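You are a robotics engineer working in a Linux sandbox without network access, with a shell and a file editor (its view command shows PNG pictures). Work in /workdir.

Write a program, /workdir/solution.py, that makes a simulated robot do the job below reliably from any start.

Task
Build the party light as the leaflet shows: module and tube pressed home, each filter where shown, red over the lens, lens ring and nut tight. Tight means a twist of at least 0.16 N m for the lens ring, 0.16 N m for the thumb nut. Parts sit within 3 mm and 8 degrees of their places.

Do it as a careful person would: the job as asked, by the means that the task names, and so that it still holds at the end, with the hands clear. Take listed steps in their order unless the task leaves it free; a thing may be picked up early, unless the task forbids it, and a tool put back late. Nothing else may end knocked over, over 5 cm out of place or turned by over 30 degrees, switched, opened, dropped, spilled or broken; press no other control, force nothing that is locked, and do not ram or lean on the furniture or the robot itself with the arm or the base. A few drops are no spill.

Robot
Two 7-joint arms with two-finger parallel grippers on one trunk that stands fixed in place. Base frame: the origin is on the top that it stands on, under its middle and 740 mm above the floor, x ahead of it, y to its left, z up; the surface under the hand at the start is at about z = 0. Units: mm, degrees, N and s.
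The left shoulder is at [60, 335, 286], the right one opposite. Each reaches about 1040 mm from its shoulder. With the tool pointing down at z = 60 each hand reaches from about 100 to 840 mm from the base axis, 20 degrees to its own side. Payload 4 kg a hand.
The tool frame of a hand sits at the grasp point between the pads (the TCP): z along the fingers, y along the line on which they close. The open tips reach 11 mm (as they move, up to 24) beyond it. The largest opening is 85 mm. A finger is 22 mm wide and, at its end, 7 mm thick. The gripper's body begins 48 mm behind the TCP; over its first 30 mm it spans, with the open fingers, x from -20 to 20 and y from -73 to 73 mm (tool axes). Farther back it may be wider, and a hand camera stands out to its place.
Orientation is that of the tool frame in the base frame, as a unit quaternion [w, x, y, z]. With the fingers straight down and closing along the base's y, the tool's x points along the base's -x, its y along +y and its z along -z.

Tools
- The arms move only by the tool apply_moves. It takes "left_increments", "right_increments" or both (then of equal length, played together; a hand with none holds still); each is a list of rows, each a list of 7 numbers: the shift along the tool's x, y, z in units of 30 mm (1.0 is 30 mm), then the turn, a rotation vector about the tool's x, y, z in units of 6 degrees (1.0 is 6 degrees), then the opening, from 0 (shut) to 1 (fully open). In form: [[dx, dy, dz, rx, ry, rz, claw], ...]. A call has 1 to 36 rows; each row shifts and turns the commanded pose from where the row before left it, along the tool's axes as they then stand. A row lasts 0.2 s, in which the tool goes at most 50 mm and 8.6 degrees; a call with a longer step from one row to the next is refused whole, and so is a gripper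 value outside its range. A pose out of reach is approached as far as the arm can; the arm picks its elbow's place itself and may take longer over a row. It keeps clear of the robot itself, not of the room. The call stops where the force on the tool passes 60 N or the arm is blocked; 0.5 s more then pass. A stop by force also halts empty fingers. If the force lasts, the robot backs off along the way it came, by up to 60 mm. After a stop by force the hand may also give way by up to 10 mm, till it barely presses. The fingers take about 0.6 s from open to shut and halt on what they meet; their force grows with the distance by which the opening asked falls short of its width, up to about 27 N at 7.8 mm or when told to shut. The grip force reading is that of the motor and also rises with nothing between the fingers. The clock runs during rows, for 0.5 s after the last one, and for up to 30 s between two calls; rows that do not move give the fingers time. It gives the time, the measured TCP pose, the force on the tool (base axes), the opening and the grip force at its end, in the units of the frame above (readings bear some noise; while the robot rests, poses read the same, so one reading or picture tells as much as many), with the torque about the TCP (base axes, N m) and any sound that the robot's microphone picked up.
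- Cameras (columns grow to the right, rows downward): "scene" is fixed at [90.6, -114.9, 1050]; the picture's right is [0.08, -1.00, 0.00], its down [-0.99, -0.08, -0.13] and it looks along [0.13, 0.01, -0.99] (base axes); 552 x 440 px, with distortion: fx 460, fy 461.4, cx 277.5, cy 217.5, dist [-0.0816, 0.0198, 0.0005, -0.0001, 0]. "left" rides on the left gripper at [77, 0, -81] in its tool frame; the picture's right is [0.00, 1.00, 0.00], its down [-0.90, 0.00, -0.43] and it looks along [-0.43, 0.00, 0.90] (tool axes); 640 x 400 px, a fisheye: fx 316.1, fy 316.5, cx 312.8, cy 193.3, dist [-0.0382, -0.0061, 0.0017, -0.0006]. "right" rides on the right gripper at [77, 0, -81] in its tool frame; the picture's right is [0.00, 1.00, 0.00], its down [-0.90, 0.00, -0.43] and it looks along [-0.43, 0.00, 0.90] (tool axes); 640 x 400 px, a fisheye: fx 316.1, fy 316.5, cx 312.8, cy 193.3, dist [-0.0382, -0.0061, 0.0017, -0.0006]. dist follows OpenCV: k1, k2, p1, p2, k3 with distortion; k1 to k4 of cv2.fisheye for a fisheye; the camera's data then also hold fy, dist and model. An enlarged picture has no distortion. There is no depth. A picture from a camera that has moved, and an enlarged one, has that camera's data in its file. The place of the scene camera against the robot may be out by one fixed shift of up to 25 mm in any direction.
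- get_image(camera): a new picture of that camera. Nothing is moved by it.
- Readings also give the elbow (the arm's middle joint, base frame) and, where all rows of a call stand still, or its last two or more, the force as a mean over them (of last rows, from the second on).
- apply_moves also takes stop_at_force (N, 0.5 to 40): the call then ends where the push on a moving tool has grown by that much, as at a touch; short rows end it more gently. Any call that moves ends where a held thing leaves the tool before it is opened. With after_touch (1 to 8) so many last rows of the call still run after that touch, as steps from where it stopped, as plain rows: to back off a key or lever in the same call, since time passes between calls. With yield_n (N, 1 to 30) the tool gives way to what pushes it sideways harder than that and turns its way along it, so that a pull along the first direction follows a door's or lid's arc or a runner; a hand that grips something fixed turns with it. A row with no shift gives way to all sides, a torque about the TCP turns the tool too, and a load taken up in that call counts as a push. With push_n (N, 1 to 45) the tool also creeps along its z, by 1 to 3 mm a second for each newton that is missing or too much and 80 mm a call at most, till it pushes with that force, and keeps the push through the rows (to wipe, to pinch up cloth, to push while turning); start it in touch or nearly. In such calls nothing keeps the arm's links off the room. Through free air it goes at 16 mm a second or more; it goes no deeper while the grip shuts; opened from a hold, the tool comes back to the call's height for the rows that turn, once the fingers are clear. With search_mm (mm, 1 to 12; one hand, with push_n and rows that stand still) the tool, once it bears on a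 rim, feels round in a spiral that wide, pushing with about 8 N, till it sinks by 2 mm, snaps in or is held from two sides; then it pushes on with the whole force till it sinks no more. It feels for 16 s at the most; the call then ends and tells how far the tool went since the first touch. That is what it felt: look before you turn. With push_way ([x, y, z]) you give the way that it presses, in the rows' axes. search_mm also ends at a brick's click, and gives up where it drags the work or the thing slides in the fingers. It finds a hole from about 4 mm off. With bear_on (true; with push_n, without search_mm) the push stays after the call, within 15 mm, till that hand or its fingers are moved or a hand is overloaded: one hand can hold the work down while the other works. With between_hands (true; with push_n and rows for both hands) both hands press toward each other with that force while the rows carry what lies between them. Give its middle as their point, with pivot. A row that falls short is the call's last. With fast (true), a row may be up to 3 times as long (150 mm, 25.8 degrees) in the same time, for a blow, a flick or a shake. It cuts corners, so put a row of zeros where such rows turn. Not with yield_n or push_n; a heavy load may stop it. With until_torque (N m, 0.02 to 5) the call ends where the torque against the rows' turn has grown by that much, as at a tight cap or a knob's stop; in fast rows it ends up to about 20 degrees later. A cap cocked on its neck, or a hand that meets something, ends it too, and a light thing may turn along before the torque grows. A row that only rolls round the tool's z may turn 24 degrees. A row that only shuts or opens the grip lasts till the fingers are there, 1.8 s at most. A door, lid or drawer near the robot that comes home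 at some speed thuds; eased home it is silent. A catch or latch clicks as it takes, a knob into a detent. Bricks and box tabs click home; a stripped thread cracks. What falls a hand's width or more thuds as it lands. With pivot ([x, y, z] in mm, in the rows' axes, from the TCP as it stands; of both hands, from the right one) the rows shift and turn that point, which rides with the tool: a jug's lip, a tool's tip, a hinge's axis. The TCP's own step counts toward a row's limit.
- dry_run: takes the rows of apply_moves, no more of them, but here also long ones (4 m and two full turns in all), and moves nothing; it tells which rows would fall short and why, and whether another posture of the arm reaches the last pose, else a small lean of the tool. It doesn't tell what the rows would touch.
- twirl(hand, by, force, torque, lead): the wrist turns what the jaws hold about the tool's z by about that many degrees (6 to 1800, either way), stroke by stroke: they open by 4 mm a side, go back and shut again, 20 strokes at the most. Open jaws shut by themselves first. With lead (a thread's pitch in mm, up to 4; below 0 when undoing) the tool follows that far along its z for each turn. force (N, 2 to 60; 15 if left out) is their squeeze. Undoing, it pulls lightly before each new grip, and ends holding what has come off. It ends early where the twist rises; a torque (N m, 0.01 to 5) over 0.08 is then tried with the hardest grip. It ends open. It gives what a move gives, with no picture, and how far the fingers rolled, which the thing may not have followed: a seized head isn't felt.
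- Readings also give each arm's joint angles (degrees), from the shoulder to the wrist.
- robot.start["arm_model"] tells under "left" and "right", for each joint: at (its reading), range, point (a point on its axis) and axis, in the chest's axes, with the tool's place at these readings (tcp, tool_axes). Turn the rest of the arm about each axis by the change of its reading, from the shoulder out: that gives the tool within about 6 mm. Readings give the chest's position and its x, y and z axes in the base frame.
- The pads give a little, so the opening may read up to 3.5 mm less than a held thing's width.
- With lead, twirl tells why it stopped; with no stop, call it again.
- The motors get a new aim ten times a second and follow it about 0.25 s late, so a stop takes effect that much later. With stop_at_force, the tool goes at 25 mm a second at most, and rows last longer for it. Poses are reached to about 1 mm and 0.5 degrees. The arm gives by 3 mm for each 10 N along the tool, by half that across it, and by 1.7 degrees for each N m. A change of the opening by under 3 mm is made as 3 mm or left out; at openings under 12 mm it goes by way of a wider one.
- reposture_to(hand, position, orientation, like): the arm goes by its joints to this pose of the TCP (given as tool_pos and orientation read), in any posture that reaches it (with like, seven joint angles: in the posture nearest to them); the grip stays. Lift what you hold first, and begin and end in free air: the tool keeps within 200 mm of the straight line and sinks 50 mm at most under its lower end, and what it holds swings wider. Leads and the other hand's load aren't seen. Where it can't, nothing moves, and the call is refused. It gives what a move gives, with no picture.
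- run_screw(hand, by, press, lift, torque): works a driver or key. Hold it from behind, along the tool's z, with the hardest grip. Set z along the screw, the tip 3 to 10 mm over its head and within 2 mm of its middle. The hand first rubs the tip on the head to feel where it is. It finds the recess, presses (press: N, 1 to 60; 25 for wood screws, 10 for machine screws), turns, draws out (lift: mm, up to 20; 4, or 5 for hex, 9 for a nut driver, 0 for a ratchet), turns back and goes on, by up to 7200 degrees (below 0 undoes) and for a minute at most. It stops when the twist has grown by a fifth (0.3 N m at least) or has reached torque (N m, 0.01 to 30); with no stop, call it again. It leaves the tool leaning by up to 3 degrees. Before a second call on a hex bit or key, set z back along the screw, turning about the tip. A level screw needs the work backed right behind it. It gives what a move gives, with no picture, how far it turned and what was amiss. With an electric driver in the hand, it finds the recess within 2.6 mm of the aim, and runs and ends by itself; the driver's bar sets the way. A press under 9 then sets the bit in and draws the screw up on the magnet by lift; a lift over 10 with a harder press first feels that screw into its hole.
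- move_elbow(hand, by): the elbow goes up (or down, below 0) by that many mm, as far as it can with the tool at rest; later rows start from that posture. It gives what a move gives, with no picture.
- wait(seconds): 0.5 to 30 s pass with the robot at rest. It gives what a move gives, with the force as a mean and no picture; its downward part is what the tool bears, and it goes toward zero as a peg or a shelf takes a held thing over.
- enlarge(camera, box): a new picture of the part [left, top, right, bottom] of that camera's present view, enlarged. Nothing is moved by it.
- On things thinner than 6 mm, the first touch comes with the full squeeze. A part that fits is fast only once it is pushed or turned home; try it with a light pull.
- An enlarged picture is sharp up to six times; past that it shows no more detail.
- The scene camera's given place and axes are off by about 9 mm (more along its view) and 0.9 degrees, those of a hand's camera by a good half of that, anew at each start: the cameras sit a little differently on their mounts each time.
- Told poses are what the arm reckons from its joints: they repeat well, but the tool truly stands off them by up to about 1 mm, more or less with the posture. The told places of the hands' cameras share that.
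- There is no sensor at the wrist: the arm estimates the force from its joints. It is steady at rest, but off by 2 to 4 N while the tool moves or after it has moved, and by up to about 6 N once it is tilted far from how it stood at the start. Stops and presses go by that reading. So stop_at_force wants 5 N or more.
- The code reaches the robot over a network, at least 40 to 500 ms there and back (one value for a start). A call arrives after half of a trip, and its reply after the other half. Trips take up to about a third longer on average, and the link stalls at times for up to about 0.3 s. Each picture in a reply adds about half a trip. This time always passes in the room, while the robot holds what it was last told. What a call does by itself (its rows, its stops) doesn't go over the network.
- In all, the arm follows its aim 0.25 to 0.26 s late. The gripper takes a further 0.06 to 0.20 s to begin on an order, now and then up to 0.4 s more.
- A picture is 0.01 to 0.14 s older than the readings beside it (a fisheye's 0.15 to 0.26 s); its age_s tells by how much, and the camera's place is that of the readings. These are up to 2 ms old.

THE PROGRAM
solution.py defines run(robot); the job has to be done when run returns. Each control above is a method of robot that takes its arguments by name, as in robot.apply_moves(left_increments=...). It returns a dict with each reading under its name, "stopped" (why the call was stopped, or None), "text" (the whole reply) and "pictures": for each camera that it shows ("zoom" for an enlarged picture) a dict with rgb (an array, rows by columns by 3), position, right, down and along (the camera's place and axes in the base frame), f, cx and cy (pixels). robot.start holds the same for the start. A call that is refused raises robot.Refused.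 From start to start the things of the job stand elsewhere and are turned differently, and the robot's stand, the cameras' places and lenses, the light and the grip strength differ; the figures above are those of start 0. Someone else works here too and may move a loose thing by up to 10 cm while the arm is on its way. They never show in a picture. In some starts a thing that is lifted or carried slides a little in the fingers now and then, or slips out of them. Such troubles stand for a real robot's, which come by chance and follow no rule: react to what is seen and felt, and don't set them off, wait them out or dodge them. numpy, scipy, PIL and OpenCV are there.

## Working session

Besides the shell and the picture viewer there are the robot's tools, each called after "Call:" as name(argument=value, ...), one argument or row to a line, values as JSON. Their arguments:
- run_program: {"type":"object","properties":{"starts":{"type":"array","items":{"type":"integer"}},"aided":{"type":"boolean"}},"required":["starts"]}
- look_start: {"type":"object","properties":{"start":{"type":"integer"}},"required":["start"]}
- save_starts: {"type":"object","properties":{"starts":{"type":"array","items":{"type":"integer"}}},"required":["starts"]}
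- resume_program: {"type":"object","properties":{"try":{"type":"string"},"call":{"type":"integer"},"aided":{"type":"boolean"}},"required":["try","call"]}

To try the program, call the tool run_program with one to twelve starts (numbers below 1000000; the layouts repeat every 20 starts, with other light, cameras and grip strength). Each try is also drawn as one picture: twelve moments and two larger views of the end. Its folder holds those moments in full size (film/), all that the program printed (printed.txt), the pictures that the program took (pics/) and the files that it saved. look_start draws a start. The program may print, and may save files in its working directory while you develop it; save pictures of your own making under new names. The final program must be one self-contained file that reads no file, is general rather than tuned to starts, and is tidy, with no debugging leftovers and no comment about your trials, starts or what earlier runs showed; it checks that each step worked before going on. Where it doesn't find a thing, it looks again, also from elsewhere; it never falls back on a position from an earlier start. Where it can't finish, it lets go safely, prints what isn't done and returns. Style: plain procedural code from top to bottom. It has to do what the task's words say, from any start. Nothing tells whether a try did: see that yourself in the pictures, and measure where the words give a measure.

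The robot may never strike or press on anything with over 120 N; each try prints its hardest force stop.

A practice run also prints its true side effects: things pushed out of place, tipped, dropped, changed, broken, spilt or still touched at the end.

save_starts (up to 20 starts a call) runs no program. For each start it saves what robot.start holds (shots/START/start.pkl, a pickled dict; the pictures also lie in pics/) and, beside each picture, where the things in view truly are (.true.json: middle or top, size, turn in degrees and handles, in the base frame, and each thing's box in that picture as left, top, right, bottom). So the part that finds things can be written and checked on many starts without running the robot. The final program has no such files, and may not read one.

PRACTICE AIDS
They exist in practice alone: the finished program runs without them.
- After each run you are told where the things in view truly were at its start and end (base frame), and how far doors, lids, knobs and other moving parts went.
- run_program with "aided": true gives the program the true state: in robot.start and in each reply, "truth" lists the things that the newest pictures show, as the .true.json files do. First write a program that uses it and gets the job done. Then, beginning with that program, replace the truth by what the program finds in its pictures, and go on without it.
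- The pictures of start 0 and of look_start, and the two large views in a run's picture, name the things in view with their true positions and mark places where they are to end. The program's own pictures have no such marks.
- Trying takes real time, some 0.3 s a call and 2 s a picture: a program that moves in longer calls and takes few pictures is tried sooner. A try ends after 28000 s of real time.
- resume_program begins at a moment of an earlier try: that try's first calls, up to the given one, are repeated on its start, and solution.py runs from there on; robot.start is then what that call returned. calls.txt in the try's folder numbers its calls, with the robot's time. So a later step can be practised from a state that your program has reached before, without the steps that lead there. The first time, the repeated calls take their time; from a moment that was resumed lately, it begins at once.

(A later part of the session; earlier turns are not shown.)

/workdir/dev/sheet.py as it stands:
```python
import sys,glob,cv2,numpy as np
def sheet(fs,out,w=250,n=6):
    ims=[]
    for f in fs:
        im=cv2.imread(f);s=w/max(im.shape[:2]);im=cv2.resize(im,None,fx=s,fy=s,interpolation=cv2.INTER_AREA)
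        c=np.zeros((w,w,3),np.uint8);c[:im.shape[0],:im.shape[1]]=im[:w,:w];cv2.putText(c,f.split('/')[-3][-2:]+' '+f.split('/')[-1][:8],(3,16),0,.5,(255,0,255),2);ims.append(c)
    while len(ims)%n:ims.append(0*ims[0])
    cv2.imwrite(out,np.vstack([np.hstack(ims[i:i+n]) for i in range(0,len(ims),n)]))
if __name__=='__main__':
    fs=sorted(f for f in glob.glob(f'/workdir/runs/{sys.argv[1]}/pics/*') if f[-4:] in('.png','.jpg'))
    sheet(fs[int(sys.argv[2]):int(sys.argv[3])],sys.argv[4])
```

View /workdir/runs/053_start61/film.png

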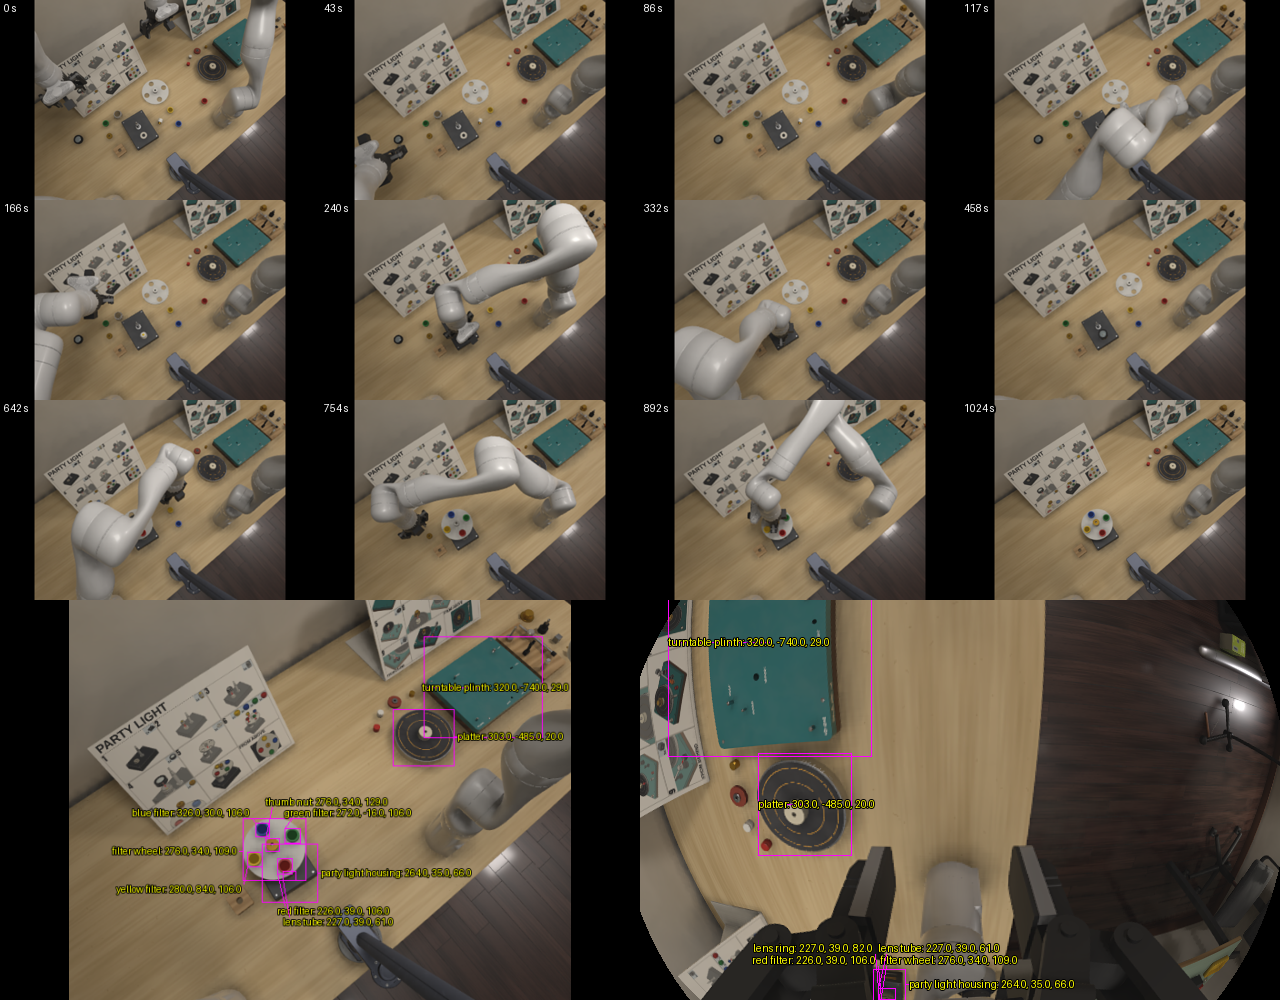

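View /workdir/pics/b54.png

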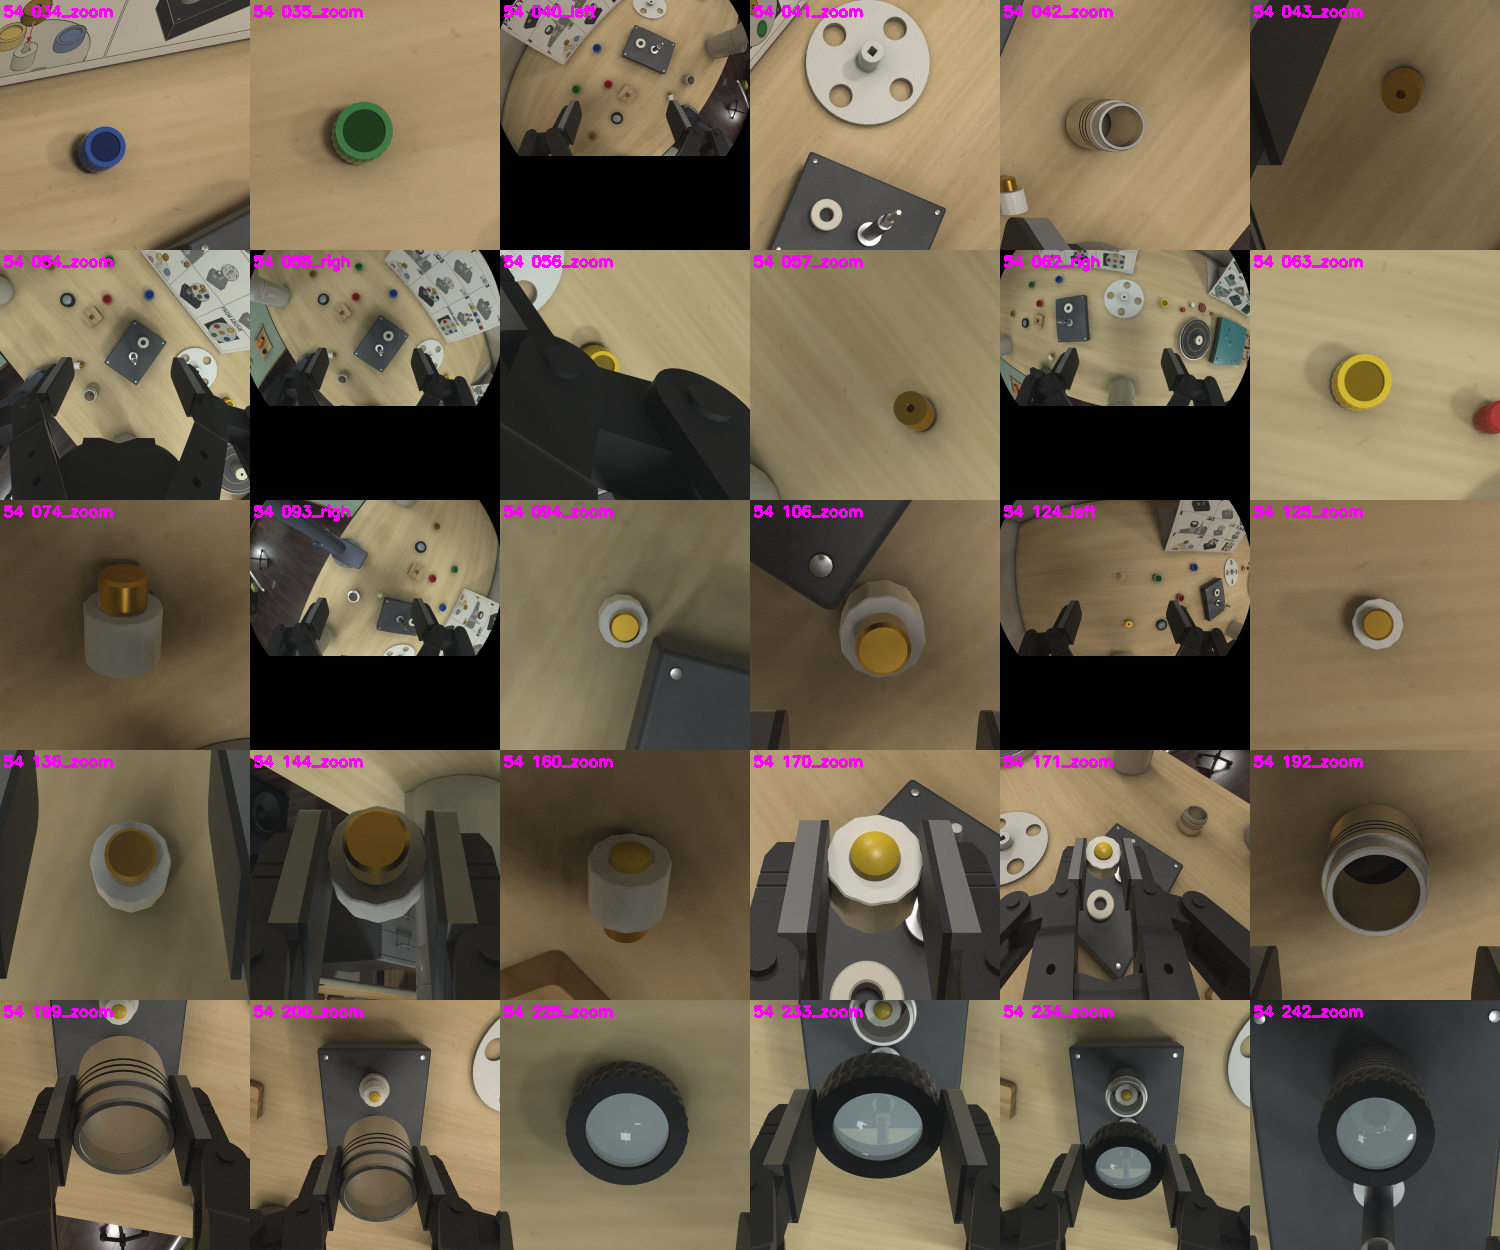

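View /workdir/pics/b52.png

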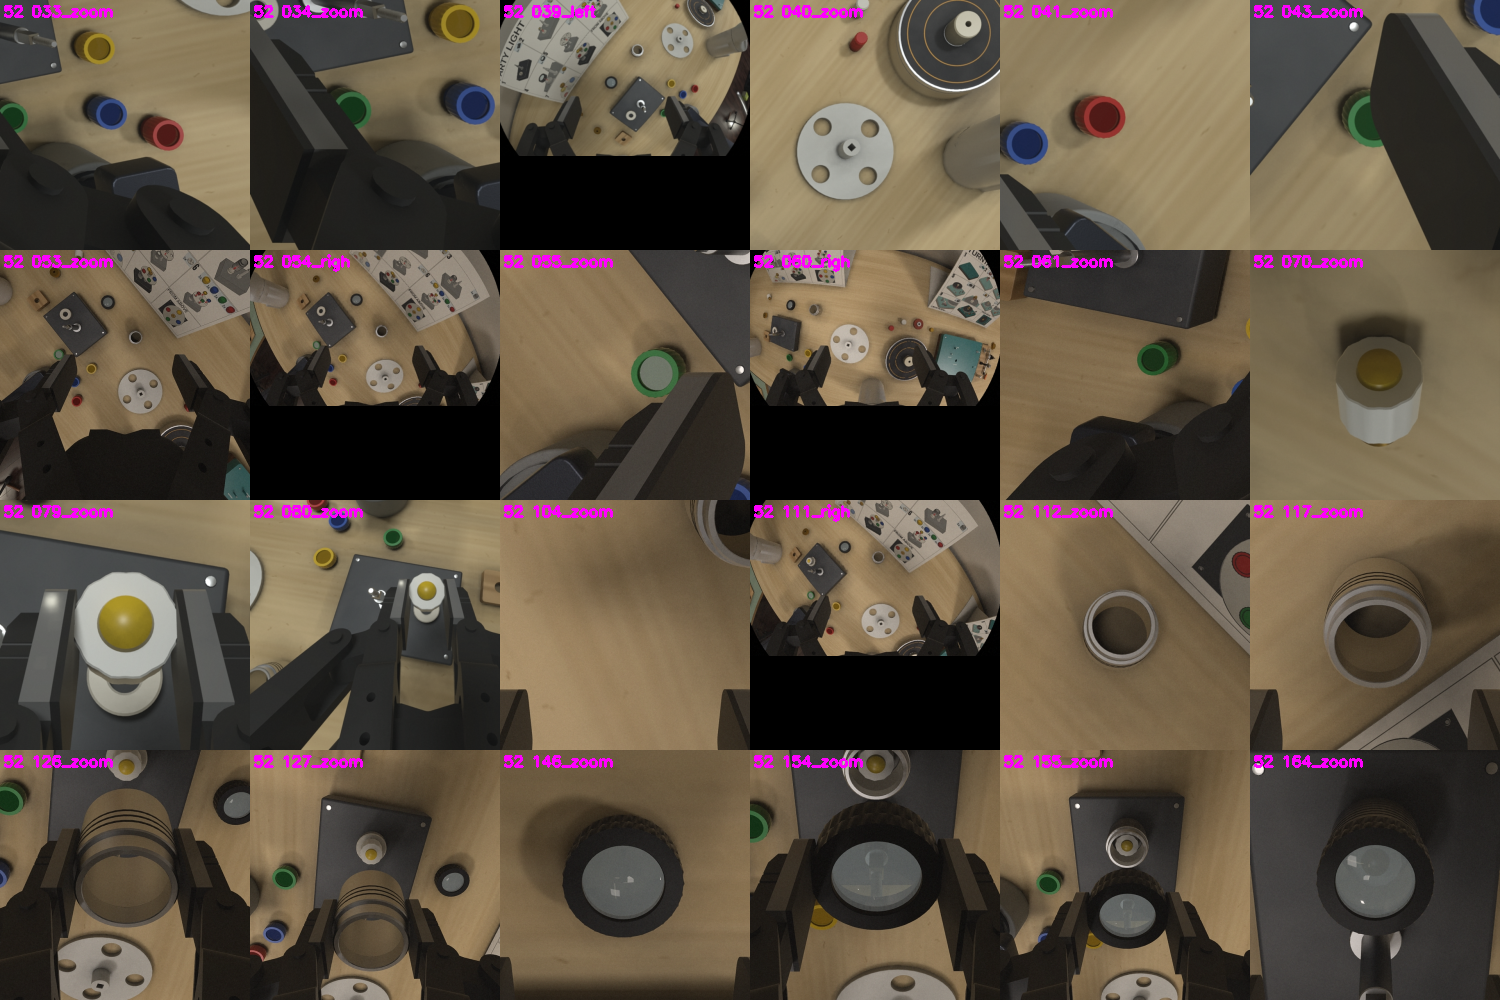

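Call:
run_program(
  starts=[64,65,66,67,68,69,70,71,1234,20417,77772,555555],
  aided=false,
)

```text
start 64: the program ran to its end; ended at 891 s after 410 calls; force stops 0; side effects: none; picture: runs/054_start64/film.png
truly, at the start (base frame, mm): party light housing middle [238.0, 9.0, 66.0], turned -153.0 degrees; filter wheel middle [410.0, -170.0, 12.0], turned -89.0 degrees; red filter middle [393.0, -294.0, 9.0], turned 122.0 degrees; green filter middle [268.0, 336.0, 9.0], turned 112.0 degrees; blue filter middle [92.0, -184.0, 9.0], turned 166.0 degrees; yellow filter middle [209.0, -225.0, 9.0], turned -99.0 degrees; led module middle [271.0, 245.0, 12.0], turned -84.0 degrees; lens tube middle [332.0, 253.0, 21.0], turned 7.0 degrees; lens ring middle [426.0, 31.0, 8.0], turned -78.0 degrees; thumb nut middle [454.0, -45.0, 8.0], turned -26.0 degrees; leaflet middle [604.0, 63.0, 133.0], turned -88.0 degrees; pitch knob middle [405.0, -400.0, 9.0], turned -90.0 degrees; volume knob middle [435.0, -440.0, 9.0], turned -90.0 degrees; platter middle [303.0, -485.0, 20.0], turned -90.0 degrees; lamp holder block middle [245.0, 170.0, 8.0], turned -90.0 degrees; idler wheel middle [440.0, -500.0, 8.0], turned -90.0 degrees
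truly, at the end (base frame, mm): party light housing middle [238.0, 9.0, 66.0], turned -153.0 degrees; filter wheel middle [228.0, 4.0, 109.0], turned -63.0 degrees; red filter middle [272.0, 27.0, 106.0], turned 151.0 degrees; green filter middle [205.0, 48.0, 106.0], turned -170.0 degrees; blue filter middle [183.0, -20.0, 106.0], turned 14.0 degrees; yellow filter middle [251.0, -41.0, 106.0], turned -162.0 degrees; led module middle [272.0, 26.0, 55.0], turned -13.0 degrees; lens tube middle [272.0, 26.0, 61.0], turned -52.0 degrees; lens ring middle [272.0, 26.0, 82.0], turned 120.0 degrees; thumb nut middle [228.0, 4.0, 129.0], turned -15.0 degrees; turntable plinth middle [320.0, -740.0, 29.0], turned -90.0 degrees; platter middle [303.0, -485.0, 20.0], turned -90.0 degrees

start 65: the program ran to its end; ended at 791 s after 393 calls; force stops 0; side effects: none; picture: runs/054_start65/film.png
truly, at the start (base frame, mm): party light housing middle [324.0, 48.0, 66.0], turned -171.0 degrees; filter wheel middle [380.0, -226.0, 12.0], turned 14.0 degrees; red filter middle [125.0, -244.0, 9.0], turned 29.0 degrees; green filter middle [244.0, 264.0, 9.0], turned 111.0 degrees; blue filter middle [395.0, -93.0, 9.0], turned -6.0 degrees; yellow filter middle [161.0, -55.0, 9.0], turned 46.0 degrees; led module middle [521.0, 312.0, 12.0], turned -44.0 degrees; lens tube middle [465.0, 75.0, 21.0], turned 77.0 degrees; lens ring middle [347.0, 178.0, 8.0], turned -60.0 degrees; thumb nut middle [145.0, 225.0, 8.0], turned 88.0 degrees; leaflet middle [616.0, 19.0, 133.0], turned -90.0 degrees; lamp holder block middle [245.0, 170.0, 8.0], turned -90.0 degrees; pitch knob middle [405.0, -400.0, 9.0], turned -90.0 degrees; volume knob middle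 [435.0, -440.0, 9.0], turned -90.0 degrees
truly, at the end (base frame, mm): party light housing middle [324.0, 48.0, 66.0], turned -171.0 degrees; filter wheel middle [312.0, 46.0, 109.0], turned -80.0 degrees; red filter middle [362.0, 54.0, 106.0], turned 29.0 degrees; green filter middle [304.0, 96.0, 106.0], turned -149.0 degrees; blue filter middle [263.0, 37.0, 106.0], turned -177.0 degrees; yellow filter middle [321.0, -3.0, 106.0], turned -33.0 degrees; led module middle [362.0, 54.0, 55.0], turned -57.0 degrees; lens tube middle [361.0, 54.0, 61.0], turned 20.0 degrees; lens ring middle [361.0, 54.0, 82.0], turned 64.0 degrees; thumb nut middle [312.0, 46.0, 129.0], turned 98.0 degrees; turntable plinth middle [320.0, -740.0, 29.0], turned -90.0 degrees; platter middle [303.0, -485.0, 20.0], turned -90.0 degrees

start 66: the program ran to its end; ended at 849 s after 395 calls; force stops 0; side effects: none; picture: runs/054_start66/film.png
truly, at the start (base frame, mm): party light housing middle [197.0, 32.0, 66.0], turned -7.0 degrees; filter wheel middle [372.0, -267.0, 12.0], turned 87.0 degrees; red filter middle [143.0, -260.0, 9.0], turned 121.0 degrees; green filter middle [63.0, 146.0, 9.0], turned 105.0 degrees; blue filter middle [276.0, -99.0, 9.0], turned -149.0 degrees; yellow filter middle [394.0, -6.0, 9.0], turned -109.0 degrees; led module middle [324.0, 173.0, 12.0], turned -36.0 degrees; lens tube middle [306.0, 270.0, 21.0], turned -110.0 degrees; lens ring middle [423.0, 91.0, 8.0], turned -113.0 degrees; thumb nut middle [333.0, -29.0, 8.0], turned 59.0 degrees; leaflet middle [603.0, 66.0, 133.0], turned -94.0 degrees; pitch knob middle [405.0, -400.0, 9.0], turned -90.0 degrees; lamp holder block middle [245.0, 170.0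, 8.0], turned -90.0 degrees; volume knob middle [435.0, -440.0, 9.0], turned -90.0 degrees; idler wheel middle [440.0, -500.0, 8.0], turned -90.0 degrees; platter middle [303.0, -485.0, 20.0], turned -90.0 degrees
truly, at the end (base frame, mm): party light housing middle [197.0, 32.0, 66.0], turned -7.0 degrees; filter wheel middle [209.0, 31.0, 109.0], turned -6.0 degrees; red filter middle [159.0, 36.0, 106.0], turned 4.0 degrees; green filter middle [204.0, -19.0, 106.0], turned -92.0 degrees; blue filter middle [259.0, 26.0, 106.0], turned -44.0 degrees; yellow filter middle [215.0, 81.0, 106.0], turned -25.0 degrees; led module middle [160.0, 37.0, 55.0], turned -86.0 degrees; lens tube middle [160.0, 37.0, 61.0], turned 17.0 degrees; lens ring middle [160.0, 37.0, 82.0], turned -134.0 degrees; thumb nut middle [209.0, 31.0, 129.0], turned -147.0 degrees; turntable plinth middle [320.0, -740.0, 29.0], turned -90.0 degrees; platter middle [303.0, -485.0, 20.0], turned -90.0 degrees

start 67: the program ran to its end; ended at 1065 s after 468 calls; force stops 0; side effects: none; picture: runs/054_start67/film.png
truly, at the start (base frame, mm): party light housing middle [269.0, -124.0, 66.0], turned 173.0 degrees; filter wheel middle [269.0, -292.0, 12.0], turned -174.0 degrees; red filter middle [109.0, -179.0, 9.0], turned 155.0 degrees; green filter middle [417.0, -108.0, 9.0], turned 158.0 degrees; blue filter middle [294.0, 47.0, 9.0], turned -80.0 degrees; yellow filter middle [25.0, -161.0, 9.0], turned 132.0 degrees; led module middle [401.0, 203.0, 12.0], turned -60.0 degrees; lens tube middle [330.0, 306.0, 21.0], turned -112.0 degrees; lens ring middle [211.0, 22.0, 8.0], turned -95.0 degrees; thumb nut middle [275.0, 234.0, 8.0], turned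 -126.0 degrees; leaflet middle [565.0, 48.0, 133.0], turned -90.0 degrees; pitch knob middle [355.0, -400.0, 9.0], turned -90.0 degrees; volume knob middle [385.0, -440.0, 9.0], turned -90.0 degrees; lamp holder block middle [195.0, 170.0, 8.0], turned -90.0 degrees; idler wheel middle [390.0, -500.0, 8.0], turned -90.0 degrees; platter middle [253.0, -485.0, 20.0], turned -90.0 degrees
truly, at the end (base frame, mm): party light housing middle [268.0, -124.0, 66.0], turned 173.0 degrees; filter wheel middle [257.0, -123.0, 109.0], turned 173.0 degrees; red filter middle [306.0, -129.0, 106.0], turned 26.0 degrees; green filter middle [263.0, -73.0, 106.0], turned -150.0 degrees; blue filter middle [207.0, -117.0, 106.0], turned 94.0 degrees; yellow filter middle [250.0, -173.0, 106.0], turned -112.0 degrees; led module middle [306.0, -129.0, 55.0], turned 116.0 degrees; lens tube middle [306.0, -129.0, 61.0], turned -155.0 degrees; lens ring middle [306.0, -129.0, 82.0], turned 71.0 degrees; thumb nut middle [257.0, -123.0, 129.0], turned -133.0 degrees; turntable plinth middle [270.0, -740.0, 29.0], turned -90.0 degrees; platter middle [253.0, -485.0, 20.0], turned -90.0 degrees
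Setback: the module was missed
Setback: the right arm stopped: stopped (right hand): the held thing left the tool; the commanded pose is now the measured one

start 68: the program ran to its end; ended at 965 s after 446 calls; force stops 0; side effects: none; picture: runs/054_start68/film.png
truly, at the start (base frame, mm): party light housing middle [285.0, -77.0, 66.0], turned 14.0 degrees; filter wheel middle [375.0, -393.0, 12.0], turned -89.0 degrees; red filter middle [149.0, -302.0, 9.0], turned 136.0 degrees; green filter middle [266.0, 119.0, 9.0], turned -119.0 degrees; blue filter middle [131.0, -29.0, 9.0], turned 116.0 degrees; yellow filter middle [218.0, -227.0, 9.0], turned 60.0 degrees; led module middle [121.0, 36.0, 12.0], turned -145.0 degrees; lens tube middle [120.0, -159.0, 21.0], turned -42.0 degrees; lens ring middle [262.0, 185.0, 8.0], turned 101.0 degrees; thumb nut middle [207.0, 142.0, 8.0], turned -87.0 degrees; leaflet middle [553.0, -59.0, 133.0], turned -95.0 degrees; pitch knob middle [355.0, -500.0, 9.0], turned -90.0 degrees; volume knob middle [385.0, -540.0, 9.0], turned -90.0 degrees; lamp holder block middle [195.0, 70.0, 8.0], turned -90.0 degrees; idler wheel middle [390.0, -600.0, 8.0], turned -90.0 degrees; platter middle [253.0, -585.0, 20.0], turned -90.0 degrees
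truly, at the end (base frame, mm): party light housing middle [285.0, -77.0, 66.0], turned 14.0 degrees; filter wheel middle [296.0, -74.0, 109.0], turned 104.0 degrees; red filter middle [248.0, -86.0, 106.0], turned -48.0 degrees; green filter middle [308.0, -122.0, 106.0], turned 165.0 degrees; blue filter middle [345.0, -61.0, 106.0], turned -60.0 degrees; yellow filter middle [283.0, -25.0, 106.0], turned 144.0 degrees; led module middle [248.0, -86.0, 55.0], turned 108.0 degrees; lens tube middle [248.0, -86.0, 61.0], turned 3.0 degrees; lens ring middle [248.0, -86.0, 82.0], turned 104.0 degrees; thumb nut middle [296.0, -74.0, 129.0], turned 107.0 degrees; platter middle [253.0, -585.0, 20.0], turned -90.0 degrees; turntable plinth middle [270.0, -840.0, 29.0], turned -90.0 degrees

start 69: the program ran to its end; ended at 899 s after 408 calls; force stops 0; side effects: none; picture: runs/054_start69/film.png
truly, at the start (base frame, mm): party light housing middle [230.0, -15.0, 66.0], turned -94.0 degrees; filter wheel middle [346.0, -285.0, 12.0], turned -81.0 degrees; red filter middle [150.0, -274.0, 9.0], turned 25.0 degrees; green filter middle [396.0, 34.0, 9.0], turned -62.0 degrees; blue filter middle [184.0, -206.0, 9.0], turned 103.0 degrees; yellow filter middle [161.0, -403.0, 9.0], turned -84.0 degrees; led module middle [304.0, 217.0, 12.0], turned 10.0 degrees; lens tube middle [364.0, -33.0, 21.0], turned -135.0 degrees; lens ring middle [54.0, 138.0, 8.0], turned 4.0 degrees; thumb nut middle [250.0, 207.0, 8.0], turned -17.0 degrees; leaflet middle [553.0, -73.0, 133.0], turned -90.0 degrees; pitch knob middle [355.0, -450.0, 9.0], turned -90.0 degrees; volume knob middle [385.0, -490.0, 9.0], turned -90.0 degrees; idler wheel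 middle [390.0, -550.0, 8.0], turned -90.0 degrees; lamp holder block middle [195.0, 120.0, 8.0], turned -90.0 degrees; platter middle [253.0, -535.0, 20.0], turned -90.0 degrees
truly, at the end (base frame, mm): party light housing middle [230.0, -15.0, 66.0], turned -94.0 degrees; filter wheel middle [229.0, -27.0, 109.0], turned -4.0 degrees; red filter middle [232.0, 23.0, 106.0], turned 81.0 degrees; green filter middle [178.0, -24.0, 106.0], turned 94.0 degrees; blue filter middle [226.0, -77.0, 106.0], turned 9.0 degrees; yellow filter middle [279.0, -30.0, 106.0], turned 52.0 degrees; led module middle [233.0, 23.0, 55.0], turned -25.0 degrees; lens tube middle [233.0, 23.0, 61.0], turned -157.0 degrees; lens ring middle [233.0, 23.0, 82.0], turned 142.0 degrees; thumb nut middle [229.0, -27.0, 129.0], turned 69.0 degrees; platter middle [253.0, -535.0, 20.0], turned -90.0 degrees; turntable plinth middle [270.0, -790.0, 29.0], turned -90.0 degrees

start 70: the program ran to its end; ended at 1020 s after 456 calls; force stops 0; side effects: none; picture: runs/054_start70/film.png
truly, at the start (base frame, mm): party light housing middle [234.0, -196.0, 66.0], turned 74.0 degrees; filter wheel middle [327.0, -431.0, 12.0], turned -97.0 degrees; red filter middle [188.0, -428.0, 9.0], turned -114.0 degrees; green filter middle [395.0, 147.0, 9.0], turned -136.0 degrees; blue filter middle [87.0, -188.0, 9.0], turned -170.0 degrees; yellow filter middle [4.0, -449.0, 9.0], turned -58.0 degrees; led module middle [108.0, 80.0, 12.0], turned 93.0 degrees; lens tube middle [229.0, 168.0, 21.0], turned 152.0 degrees; lens ring middle [404.0, -14.0, 8.0], turned -132.0 degrees; thumb nut middle [281.0, -46.0, 8.0], turned 95.0 degrees; volume knob middle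 [385.0, -590.0, 9.0], turned -90.0 degrees; idler wheel middle [390.0, -650.0, 8.0], turned -90.0 degrees; pitch knob middle [355.0, -550.0, 9.0], turned -90.0 degrees; motor pulley middle [380.0, -710.0, 8.0], turned -90.0 degrees; platter middle [253.0, -635.0, 20.0], turned -90.0 degrees; leaflet middle [565.0, -103.0, 133.0], turned -90.0 degrees
truly, at the end (base frame, mm): party light housing middle [234.0, -196.0, 66.0], turned 74.0 degrees; filter wheel middle [237.0, -185.0, 109.0], turned -16.0 degrees; red filter middle [223.0, -233.0, 106.0], turned -130.0 degrees; green filter middle [285.0, -199.0, 106.0], turned -152.0 degrees; blue filter middle [251.0, -137.0, 106.0], turned -156.0 degrees; yellow filter middle [189.0, -171.0, 106.0], turned 147.0 degrees; led module middle [223.0, -233.0, 55.0], turned -14.0 degrees; lens tube middle [223.0, -233.0, 61.0], turned 74.0 degrees; lens ring middle [223.0, -233.0, 82.0], turned -69.0 degrees; thumb nut middle [237.0, -185.0, 129.0], turned -42.0 degrees; platter middle [253.0, -635.0, 20.0], turned -90.0 degrees
Setback: the wheel was missed

start 71: the program ran to its end; ended at 932 s after 435 calls; force stops 0; side effects: none; picture: runs/054_start71/film.png
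truly, at the start (base frame, mm): party light housing middle [295.0, 120.0, 66.0], turned -90.0 degrees; filter wheel middle [379.0, -72.0, 12.0], turned -69.0 degrees; red filter middle [397.0, 91.0, 9.0], turned 10.0 degrees; green filter middle [129.0, 155.0, 9.0], turned -1.0 degrees; blue filter middle [239.0, -146.0, 9.0], turned -64.0 degrees; yellow filter middle [84.0, -88.0, 9.0], turned -149.0 degrees; led module middle [245.0, -5.0, 12.0], turned -153.0 degrees; lens tube middle [440.0, 448.0, 21.0], turned 151.0 degrees; lens ring middle [473.0, 162.0, 8.0], turned 96.0 degrees; thumb nut middle [111.0, 415.0, 8.0], turned -11.0 degrees; leaflet middle [618.0, 132.0, 133.0], turned -90.0 degrees; pitch knob middle [405.0, -300.0, 9.0], turned -90.0 degrees; lamp holder block middle [245.0, 270.0, 8.0], turned -90.0 degrees; volume knob middle [435.0, -340.0, 9.0], turned -90.0 degrees; idler wheel middle [440.0, -400.0, 8.0], turned -90.0 degrees; platter middle [303.0, -385.0, 20.0], turned -90.0 degrees
truly, at the end (base frame, mm): party light housing middle [295.0, 120.0, 66.0], turned -90.0 degrees; filter wheel middle [295.0, 108.0, 109.0], turned -90.0 degrees; red filter middle [295.0, 159.0, 106.0], turned -51.0 degrees; green filter middle [245.0, 108.0, 106.0], turned 149.0 degrees; blue filter middle [295.0, 58.0, 106.0], turned -153.0 degrees; yellow filter middle [345.0, 109.0, 106.0], turned -119.0 degrees; led module middle [295.0, 158.0, 55.0], turned 25.0 degrees; lens ring middle [295.0, 158.0, 82.0], turned -52.0 degrees; thumb nut middle [295.0, 108.0, 129.0], turned -30.0 degrees; turntable plinth middle [320.0, -640.0, 29.0], turned -90.0 degrees
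Setback: the module has moved

start 1234: the program ran to its end; ended at 931 s after 441 calls; force stops 0; side effects: none; picture: runs/054_start1234/film.png
truly, at the start (base frame, mm): party light housing middle [283.0, -100.0, 66.0], turned -164.0 degrees; filter wheel middle [395.0, -270.0, 12.0], turned -90.0 degrees; red filter middle [318.0, 83.0, 9.0], turned 101.0 degrees; green filter middle [399.0, 174.0, 9.0], turned -164.0 degrees; blue filter middle [430.0, 10.0, 9.0], turned 22.0 degrees; yellow filter middle [408.0, -417.0, 9.0], turned 10.0 degrees; led module middle [115.0, -25.0, 12.0], turned -128.0 degrees; lens tube middle [95.0, -115.0, 21.0], turned 62.0 degrees; lens ring middle [217.0, 162.0, 8.0], turned 79.0 degrees; thumb nut middle [241.0, 289.0, 8.0], turned 44.0 degrees; leaflet middle [592.0, -73.0, 133.0], turned -90.0 degrees; lamp holder block middle [245.0, 70.0, 8.0], turned -90.0 degrees
truly, at the end (base frame, mm): party light housing middle [283.0, -100.0, 66.0], turned -164.0 degrees; filter wheel middle [272.0, -103.0, 109.0], turned -74.0 degrees; red filter middle [320.0, -89.0, 106.0], turned 117.0 degrees; green filter middle [258.0, -55.0, 106.0], turned -78.0 degrees; blue filter middle [224.0, -117.0, 106.0], turned -142.0 degrees; yellow filter middle [286.0, -152.0, 106.0], turned -64.0 degrees; led module middle [319.0, -89.0, 55.0], turned 8.0 degrees; lens tube middle [319.0, -89.0, 61.0], turned 159.0 degrees; lens ring middle [319.0, -89.0, 82.0], turned -94.0 degrees; thumb nut middle [271.0, -103.0, 129.0], turned 60.0 degrees; platter middle [303.0, -585.0, 20.0], turned -90.0 degrees

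start 20417: the program ran to its end; ended at 866 s after 415 calls; force stops 0; side effects: none; picture: runs/054_start20417/film.png
truly, at the start (base frame, mm): party light housing middle [413.0, 28.0, 66.0], turned 83.0 degrees; filter wheel middle [398.0, -276.0, 12.0], turned -114.0 degrees; red filter middle [95.0, -106.0, 9.0], turned -36.0 degrees; green filter middle [139.0, 168.0, 9.0], turned 95.0 degrees; blue filter middle [209.0, 63.0, 9.0], turned 107.0 degrees; yellow filter middle [285.0, -86.0, 9.0], turned -61.0 degrees; led module middle [168.0, -49.0, 12.0], turned 10.0 degrees; lens tube middle [294.0, 257.0, 21.0], turned -22.0 degrees; lens ring middle [282.0, 92.0, 8.0], turned -117.0 degrees; thumb nut middle [420.0, 333.0, 8.0], turned 25.0 degrees; lamp holder block middle [245.0, 170.0, 8.0], turned -90.0 degrees; leaflet middle [613.0, -5.0, 133.0], turned -91.0 degrees; pitch knob middle [405.0, -400.0, 9.0], turned -90.0 degrees; volume knob middle [435.0, -440.0, 9.0], turned -90.0 degrees; platter middle [303.0, -485.0, 20.0], turned -90.0 degrees; idler wheel middle [440.0, -500.0, 8.0], turned -90.0 degrees
truly, at the end (base frame, mm): party light housing middle [413.0, 28.0, 66.0], turned 83.0 degrees; filter wheel middle [415.0, 40.0, 109.0], turned 83.0 degrees; red filter middle [408.0, -10.0, 106.0], turned -173.0 degrees; green filter middle [465.0, 33.0, 106.0], turned 88.0 degrees; blue filter middle [421.0, 89.0, 106.0], turned -170.0 degrees; yellow filter middle [365.0, 46.0, 106.0], turned 112.0 degrees; led module middle [408.0, -10.0, 55.0], turned 74.0 degrees; lens tube middle [408.0, -10.0, 61.0], turned 162.0 degrees; lens ring middle [408.0, -10.0, 82.0], turned -43.0 degrees; thumb nut middle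 [415.0, 40.0, 129.0], turned -71.0 degrees; turntable plinth middle [320.0, -740.0, 29.0], turned -90.0 degrees; platter middle [303.0, -485.0, 20.0], turned -90.0 degrees
Setback: the module was missed

start 77772: the program ran to its end; ended at 1051 s after 432 calls; force stops 0; side effects: none; picture: runs/054_start77772/film.png
truly, at the start (base frame, mm): party light housing middle [197.0, 79.0, 66.0], turned -90.0 degrees; filter wheel middle [218.0, -214.0, 12.0], turned -98.0 degrees; red filter middle [43.0, -108.0, 9.0], turned -180.0 degrees; green filter middle [91.0, 43.0, 9.0], turned 179.0 degrees; blue filter middle [76.0, -56.0, 9.0], turned 71.0 degrees; yellow filter middle [144.0, -57.0, 9.0], turned 12.0 degrees; led module middle [337.0, 250.0, 12.0], turned -52.0 degrees; lens tube middle [315.0, -65.0, 21.0], turned 150.0 degrees; lens ring middle [317.0, 76.0, 8.0], turned 91.0 degrees; thumb nut middle [244.0, 257.0, 8.0], turned 47.0 degrees; leaflet middle [514.0, 55.0, 133.0], turned -89.0 degrees
truly, at the end (base frame, mm): party light housing middle [197.0, 79.0, 66.0], turned -90.0 degrees; filter wheel middle [197.0, 67.0, 109.0], turned 90.0 degrees; red filter middle [197.0, 117.0, 106.0], turned 100.0 degrees; green filter middle [147.0, 67.0, 106.0], turned 123.0 degrees; blue filter middle [197.0, 17.0, 106.0], turned 61.0 degrees; yellow filter middle [247.0, 66.0, 106.0], turned 81.0 degrees; led module middle [197.0, 117.0, 55.0], turned 22.0 degrees; lens tube middle [197.0, 116.0, 61.0], turned -152.0 degrees; lens ring middle [197.0, 116.0, 82.0], turned -14.0 degrees; thumb nut middle [197.0, 67.0, 129.0], turned 137.0 degrees; turntable plinth middle [220.0, -690.0, 29.0], turned -90.0 degrees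; platter middle [203.0, -435.0, 20.0], turned -90.0 degrees; arm rest middle [220.0, -890.0, 41.0], turned -90.0 degrees

start 555555: the program ran to its end; ended at 1008 s after 417 calls; force stops 0; side effects: none; picture: runs/054_start555555/film.png
truly, at the start (base frame, mm): party light housing middle [245.0, -80.0, 66.0], turned -90.0 degrees; filter wheel middle [353.0, -322.0, 12.0], turned -89.0 degrees; red filter middle [113.0, -194.0, 9.0], turned -113.0 degrees; green filter middle [300.0, 108.0, 9.0], turned -63.0 degrees; blue filter middle [393.0, -96.0, 9.0], turned -137.0 degrees; yellow filter middle [205.0, -304.0, 9.0], turned -9.0 degrees; led module middle [145.0, -132.0, 12.0], turned 86.0 degrees; lens tube middle [175.0, 150.0, 21.0], turned -62.0 degrees; lens ring middle [309.0, 242.0, 8.0], turned -20.0 degrees; thumb nut middle [349.0, 5.0, 8.0], turned 18.0 degrees; leaflet middle [551.0, 29.0, 133.0], turned -87.0 degrees; pitch knob middle [355.0, -500.0, 9.0], turned -90.0 degrees; volume knob middle [385.0, -540.0, 9.0], turned -90.0 degrees; idler wheel middle [390.0, -600.0, 8.0], turned -90.0 degrees; platter middle [253.0, -585.0, 20.0], turned -90.0 degrees; motor pulley middle [380.0, -660.0, 8.0], turned -90.0 degrees
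truly, at the end (base frame, mm): party light housing middle [245.0, -80.0, 66.0], turned -90.0 degrees; filter wheel middle [245.0, -92.0, 109.0], turned 90.0 degrees; red filter middle [245.0, -42.0, 106.0], turned -162.0 degrees; green filter middle [195.0, -92.0, 106.0], turned 117.0 degrees; blue filter middle [245.0, -142.0, 106.0], turned 102.0 degrees; yellow filter middle [296.0, -92.0, 106.0], turned -9.0 degrees; led module middle [245.0, -42.0, 55.0], turned 44.0 degrees; lens tube middle [245.0, -42.0, 61.0], turned -100.0 degrees; lens ring middle [245.0, -42.0, 82.0], turned -116.0 degrees; thumb nut middle [245.0, -92.0, 129.0], turned 98.0 degrees; platter middle [253.0, -585.0, 20.0], turned -90.0 degrees; turntable plinth middle [270.0, -840.0, 29.0], turned -90.0 degrees
```

```bash
cd /workdir; cat > dev/miss.py <<'EOF'
import sys;sys.path.insert(0,'/workdir/dev')
from sheet import *
def pics(r):return sorted(glob.glob(f'/workdir/runs/{r}/pics/*.png'),key=lambda f:f.split('/')[-1])
fs=[]
for r in ['054_start67','054_start70','054_start20417','053_start54','053_start57']:
    p=pics(r);w=[i for i,f in enumerate(p) if 'zoom' not in f and int(f.split('/')[-1][:3])>62]
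    print(r,[p[i].split('/')[-1] for i in w])
    k={'053_start54':2}.get(r,0)
    if len(w)>k:fs+=p[w[k]-2:w[k]+4]
sheet(fs,'/workdir/pics/a.png')
EOF
python3 dev/miss.py; cmp solution.py runs/054_start71/solution.py && cmp solution.py runs/053_start52/solution.py && echo same; cat runs/05[34]_*/printed.txt | cut -c1-60 | sort | uniq -c
```

```text
054_start67 ['080_left.png', '167_left.png']
054_start70 ['071_right.png', '260_right.png']
054_start20417 ['072_right.png']
053_start54 ['093_right.png', '124_left.png', '318_right.png', '467_left.png']
053_start57 ['291_right.png']
same
      1 Setback: the housing is not where it was
      1 Setback: the left arm stopped: stopped (left hand): the held
      2 Setback: the left arm stopped: stopped in row 5 (left hand):
      1 Setback: the left arm stopped: stopped in row 6 (left hand):
      1 Setback: the left arm stopped: stopped in row 8 (left hand):
      1 Setback: the module had to be moved into the open
      1 Setback: the module has moved
      2 Setback: the module was missed
      2 Setback: the right arm stopped: stopped (right hand): the he
      1 Setback: the tube is not where it was
      1 Setback: the wheel is not where it was
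      2 Setback: the wheel was missed
```

View /workdir/runs/054_start71/film.png

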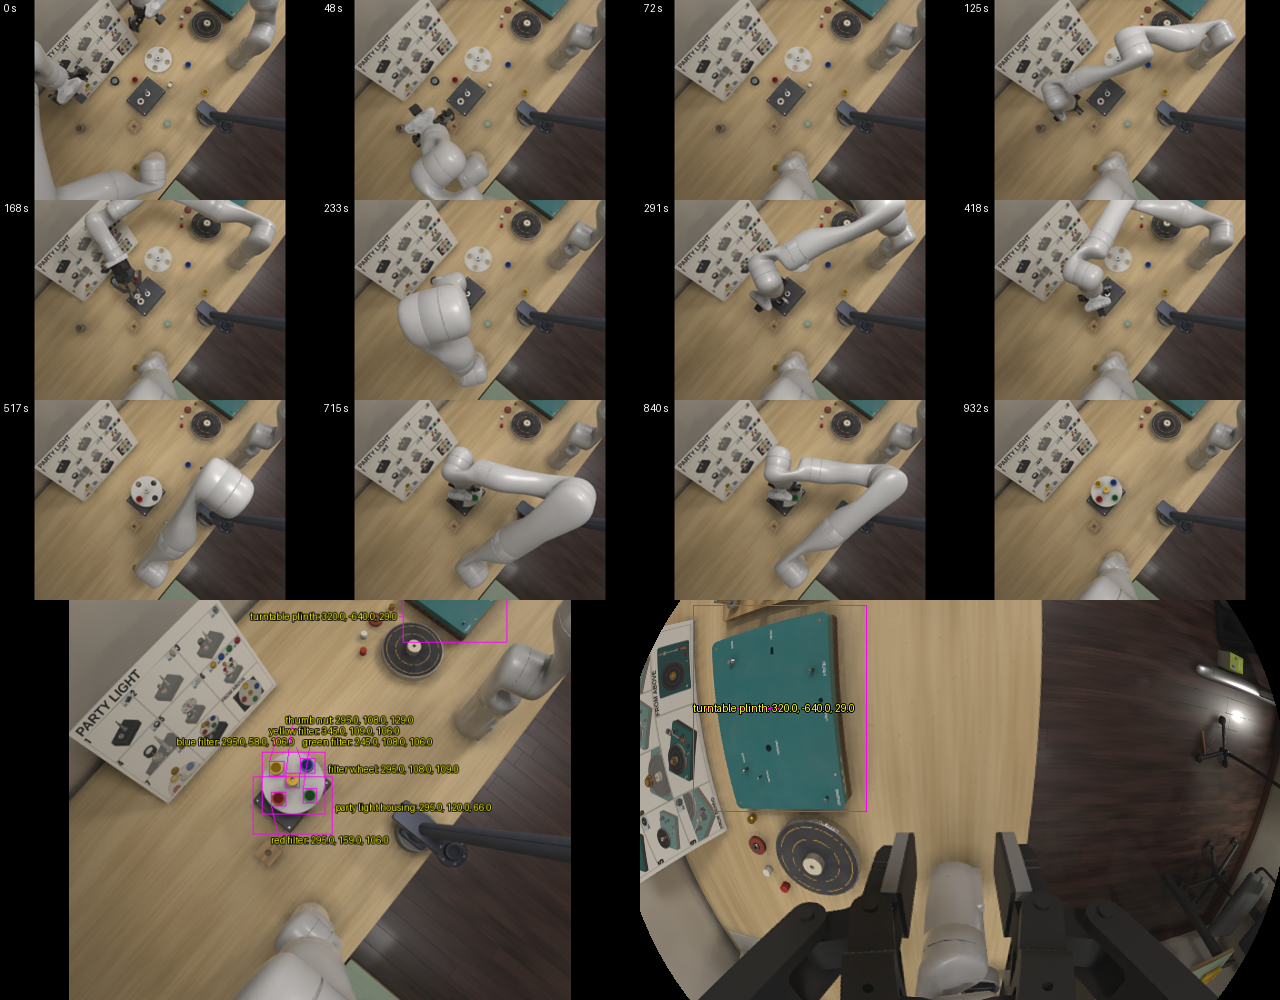

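View /workdir/pics/a.png

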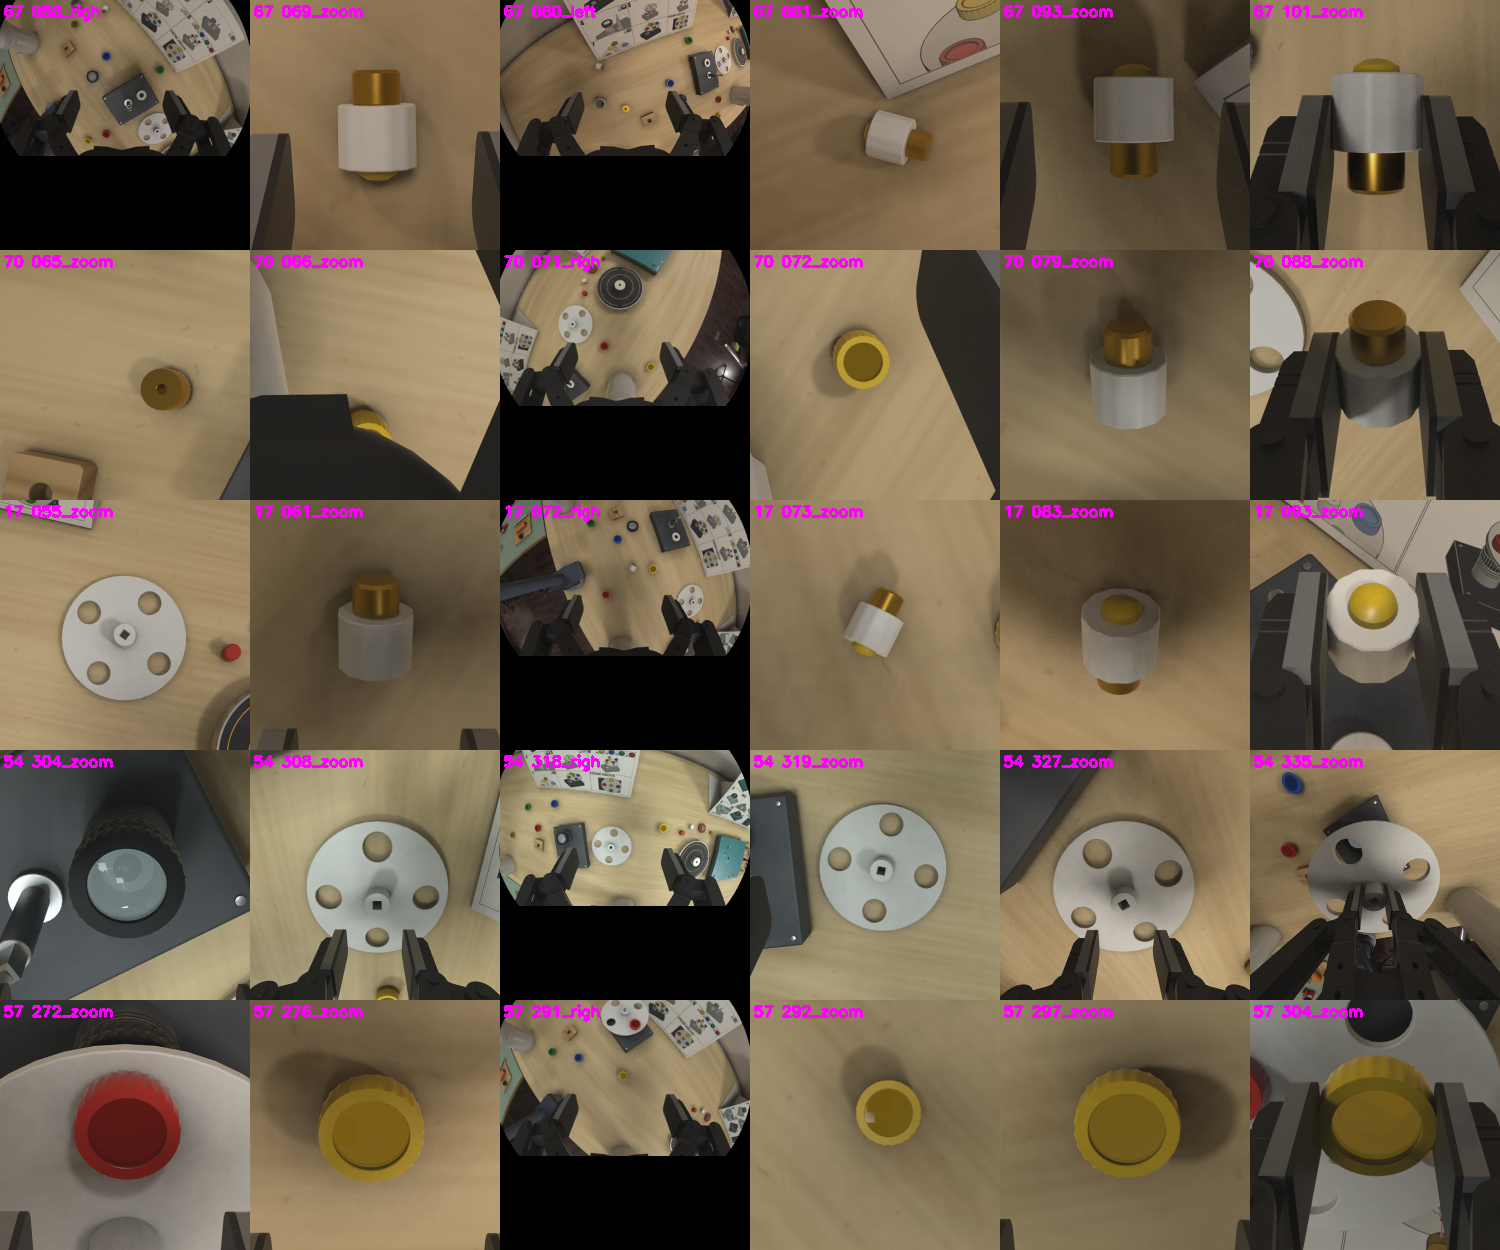

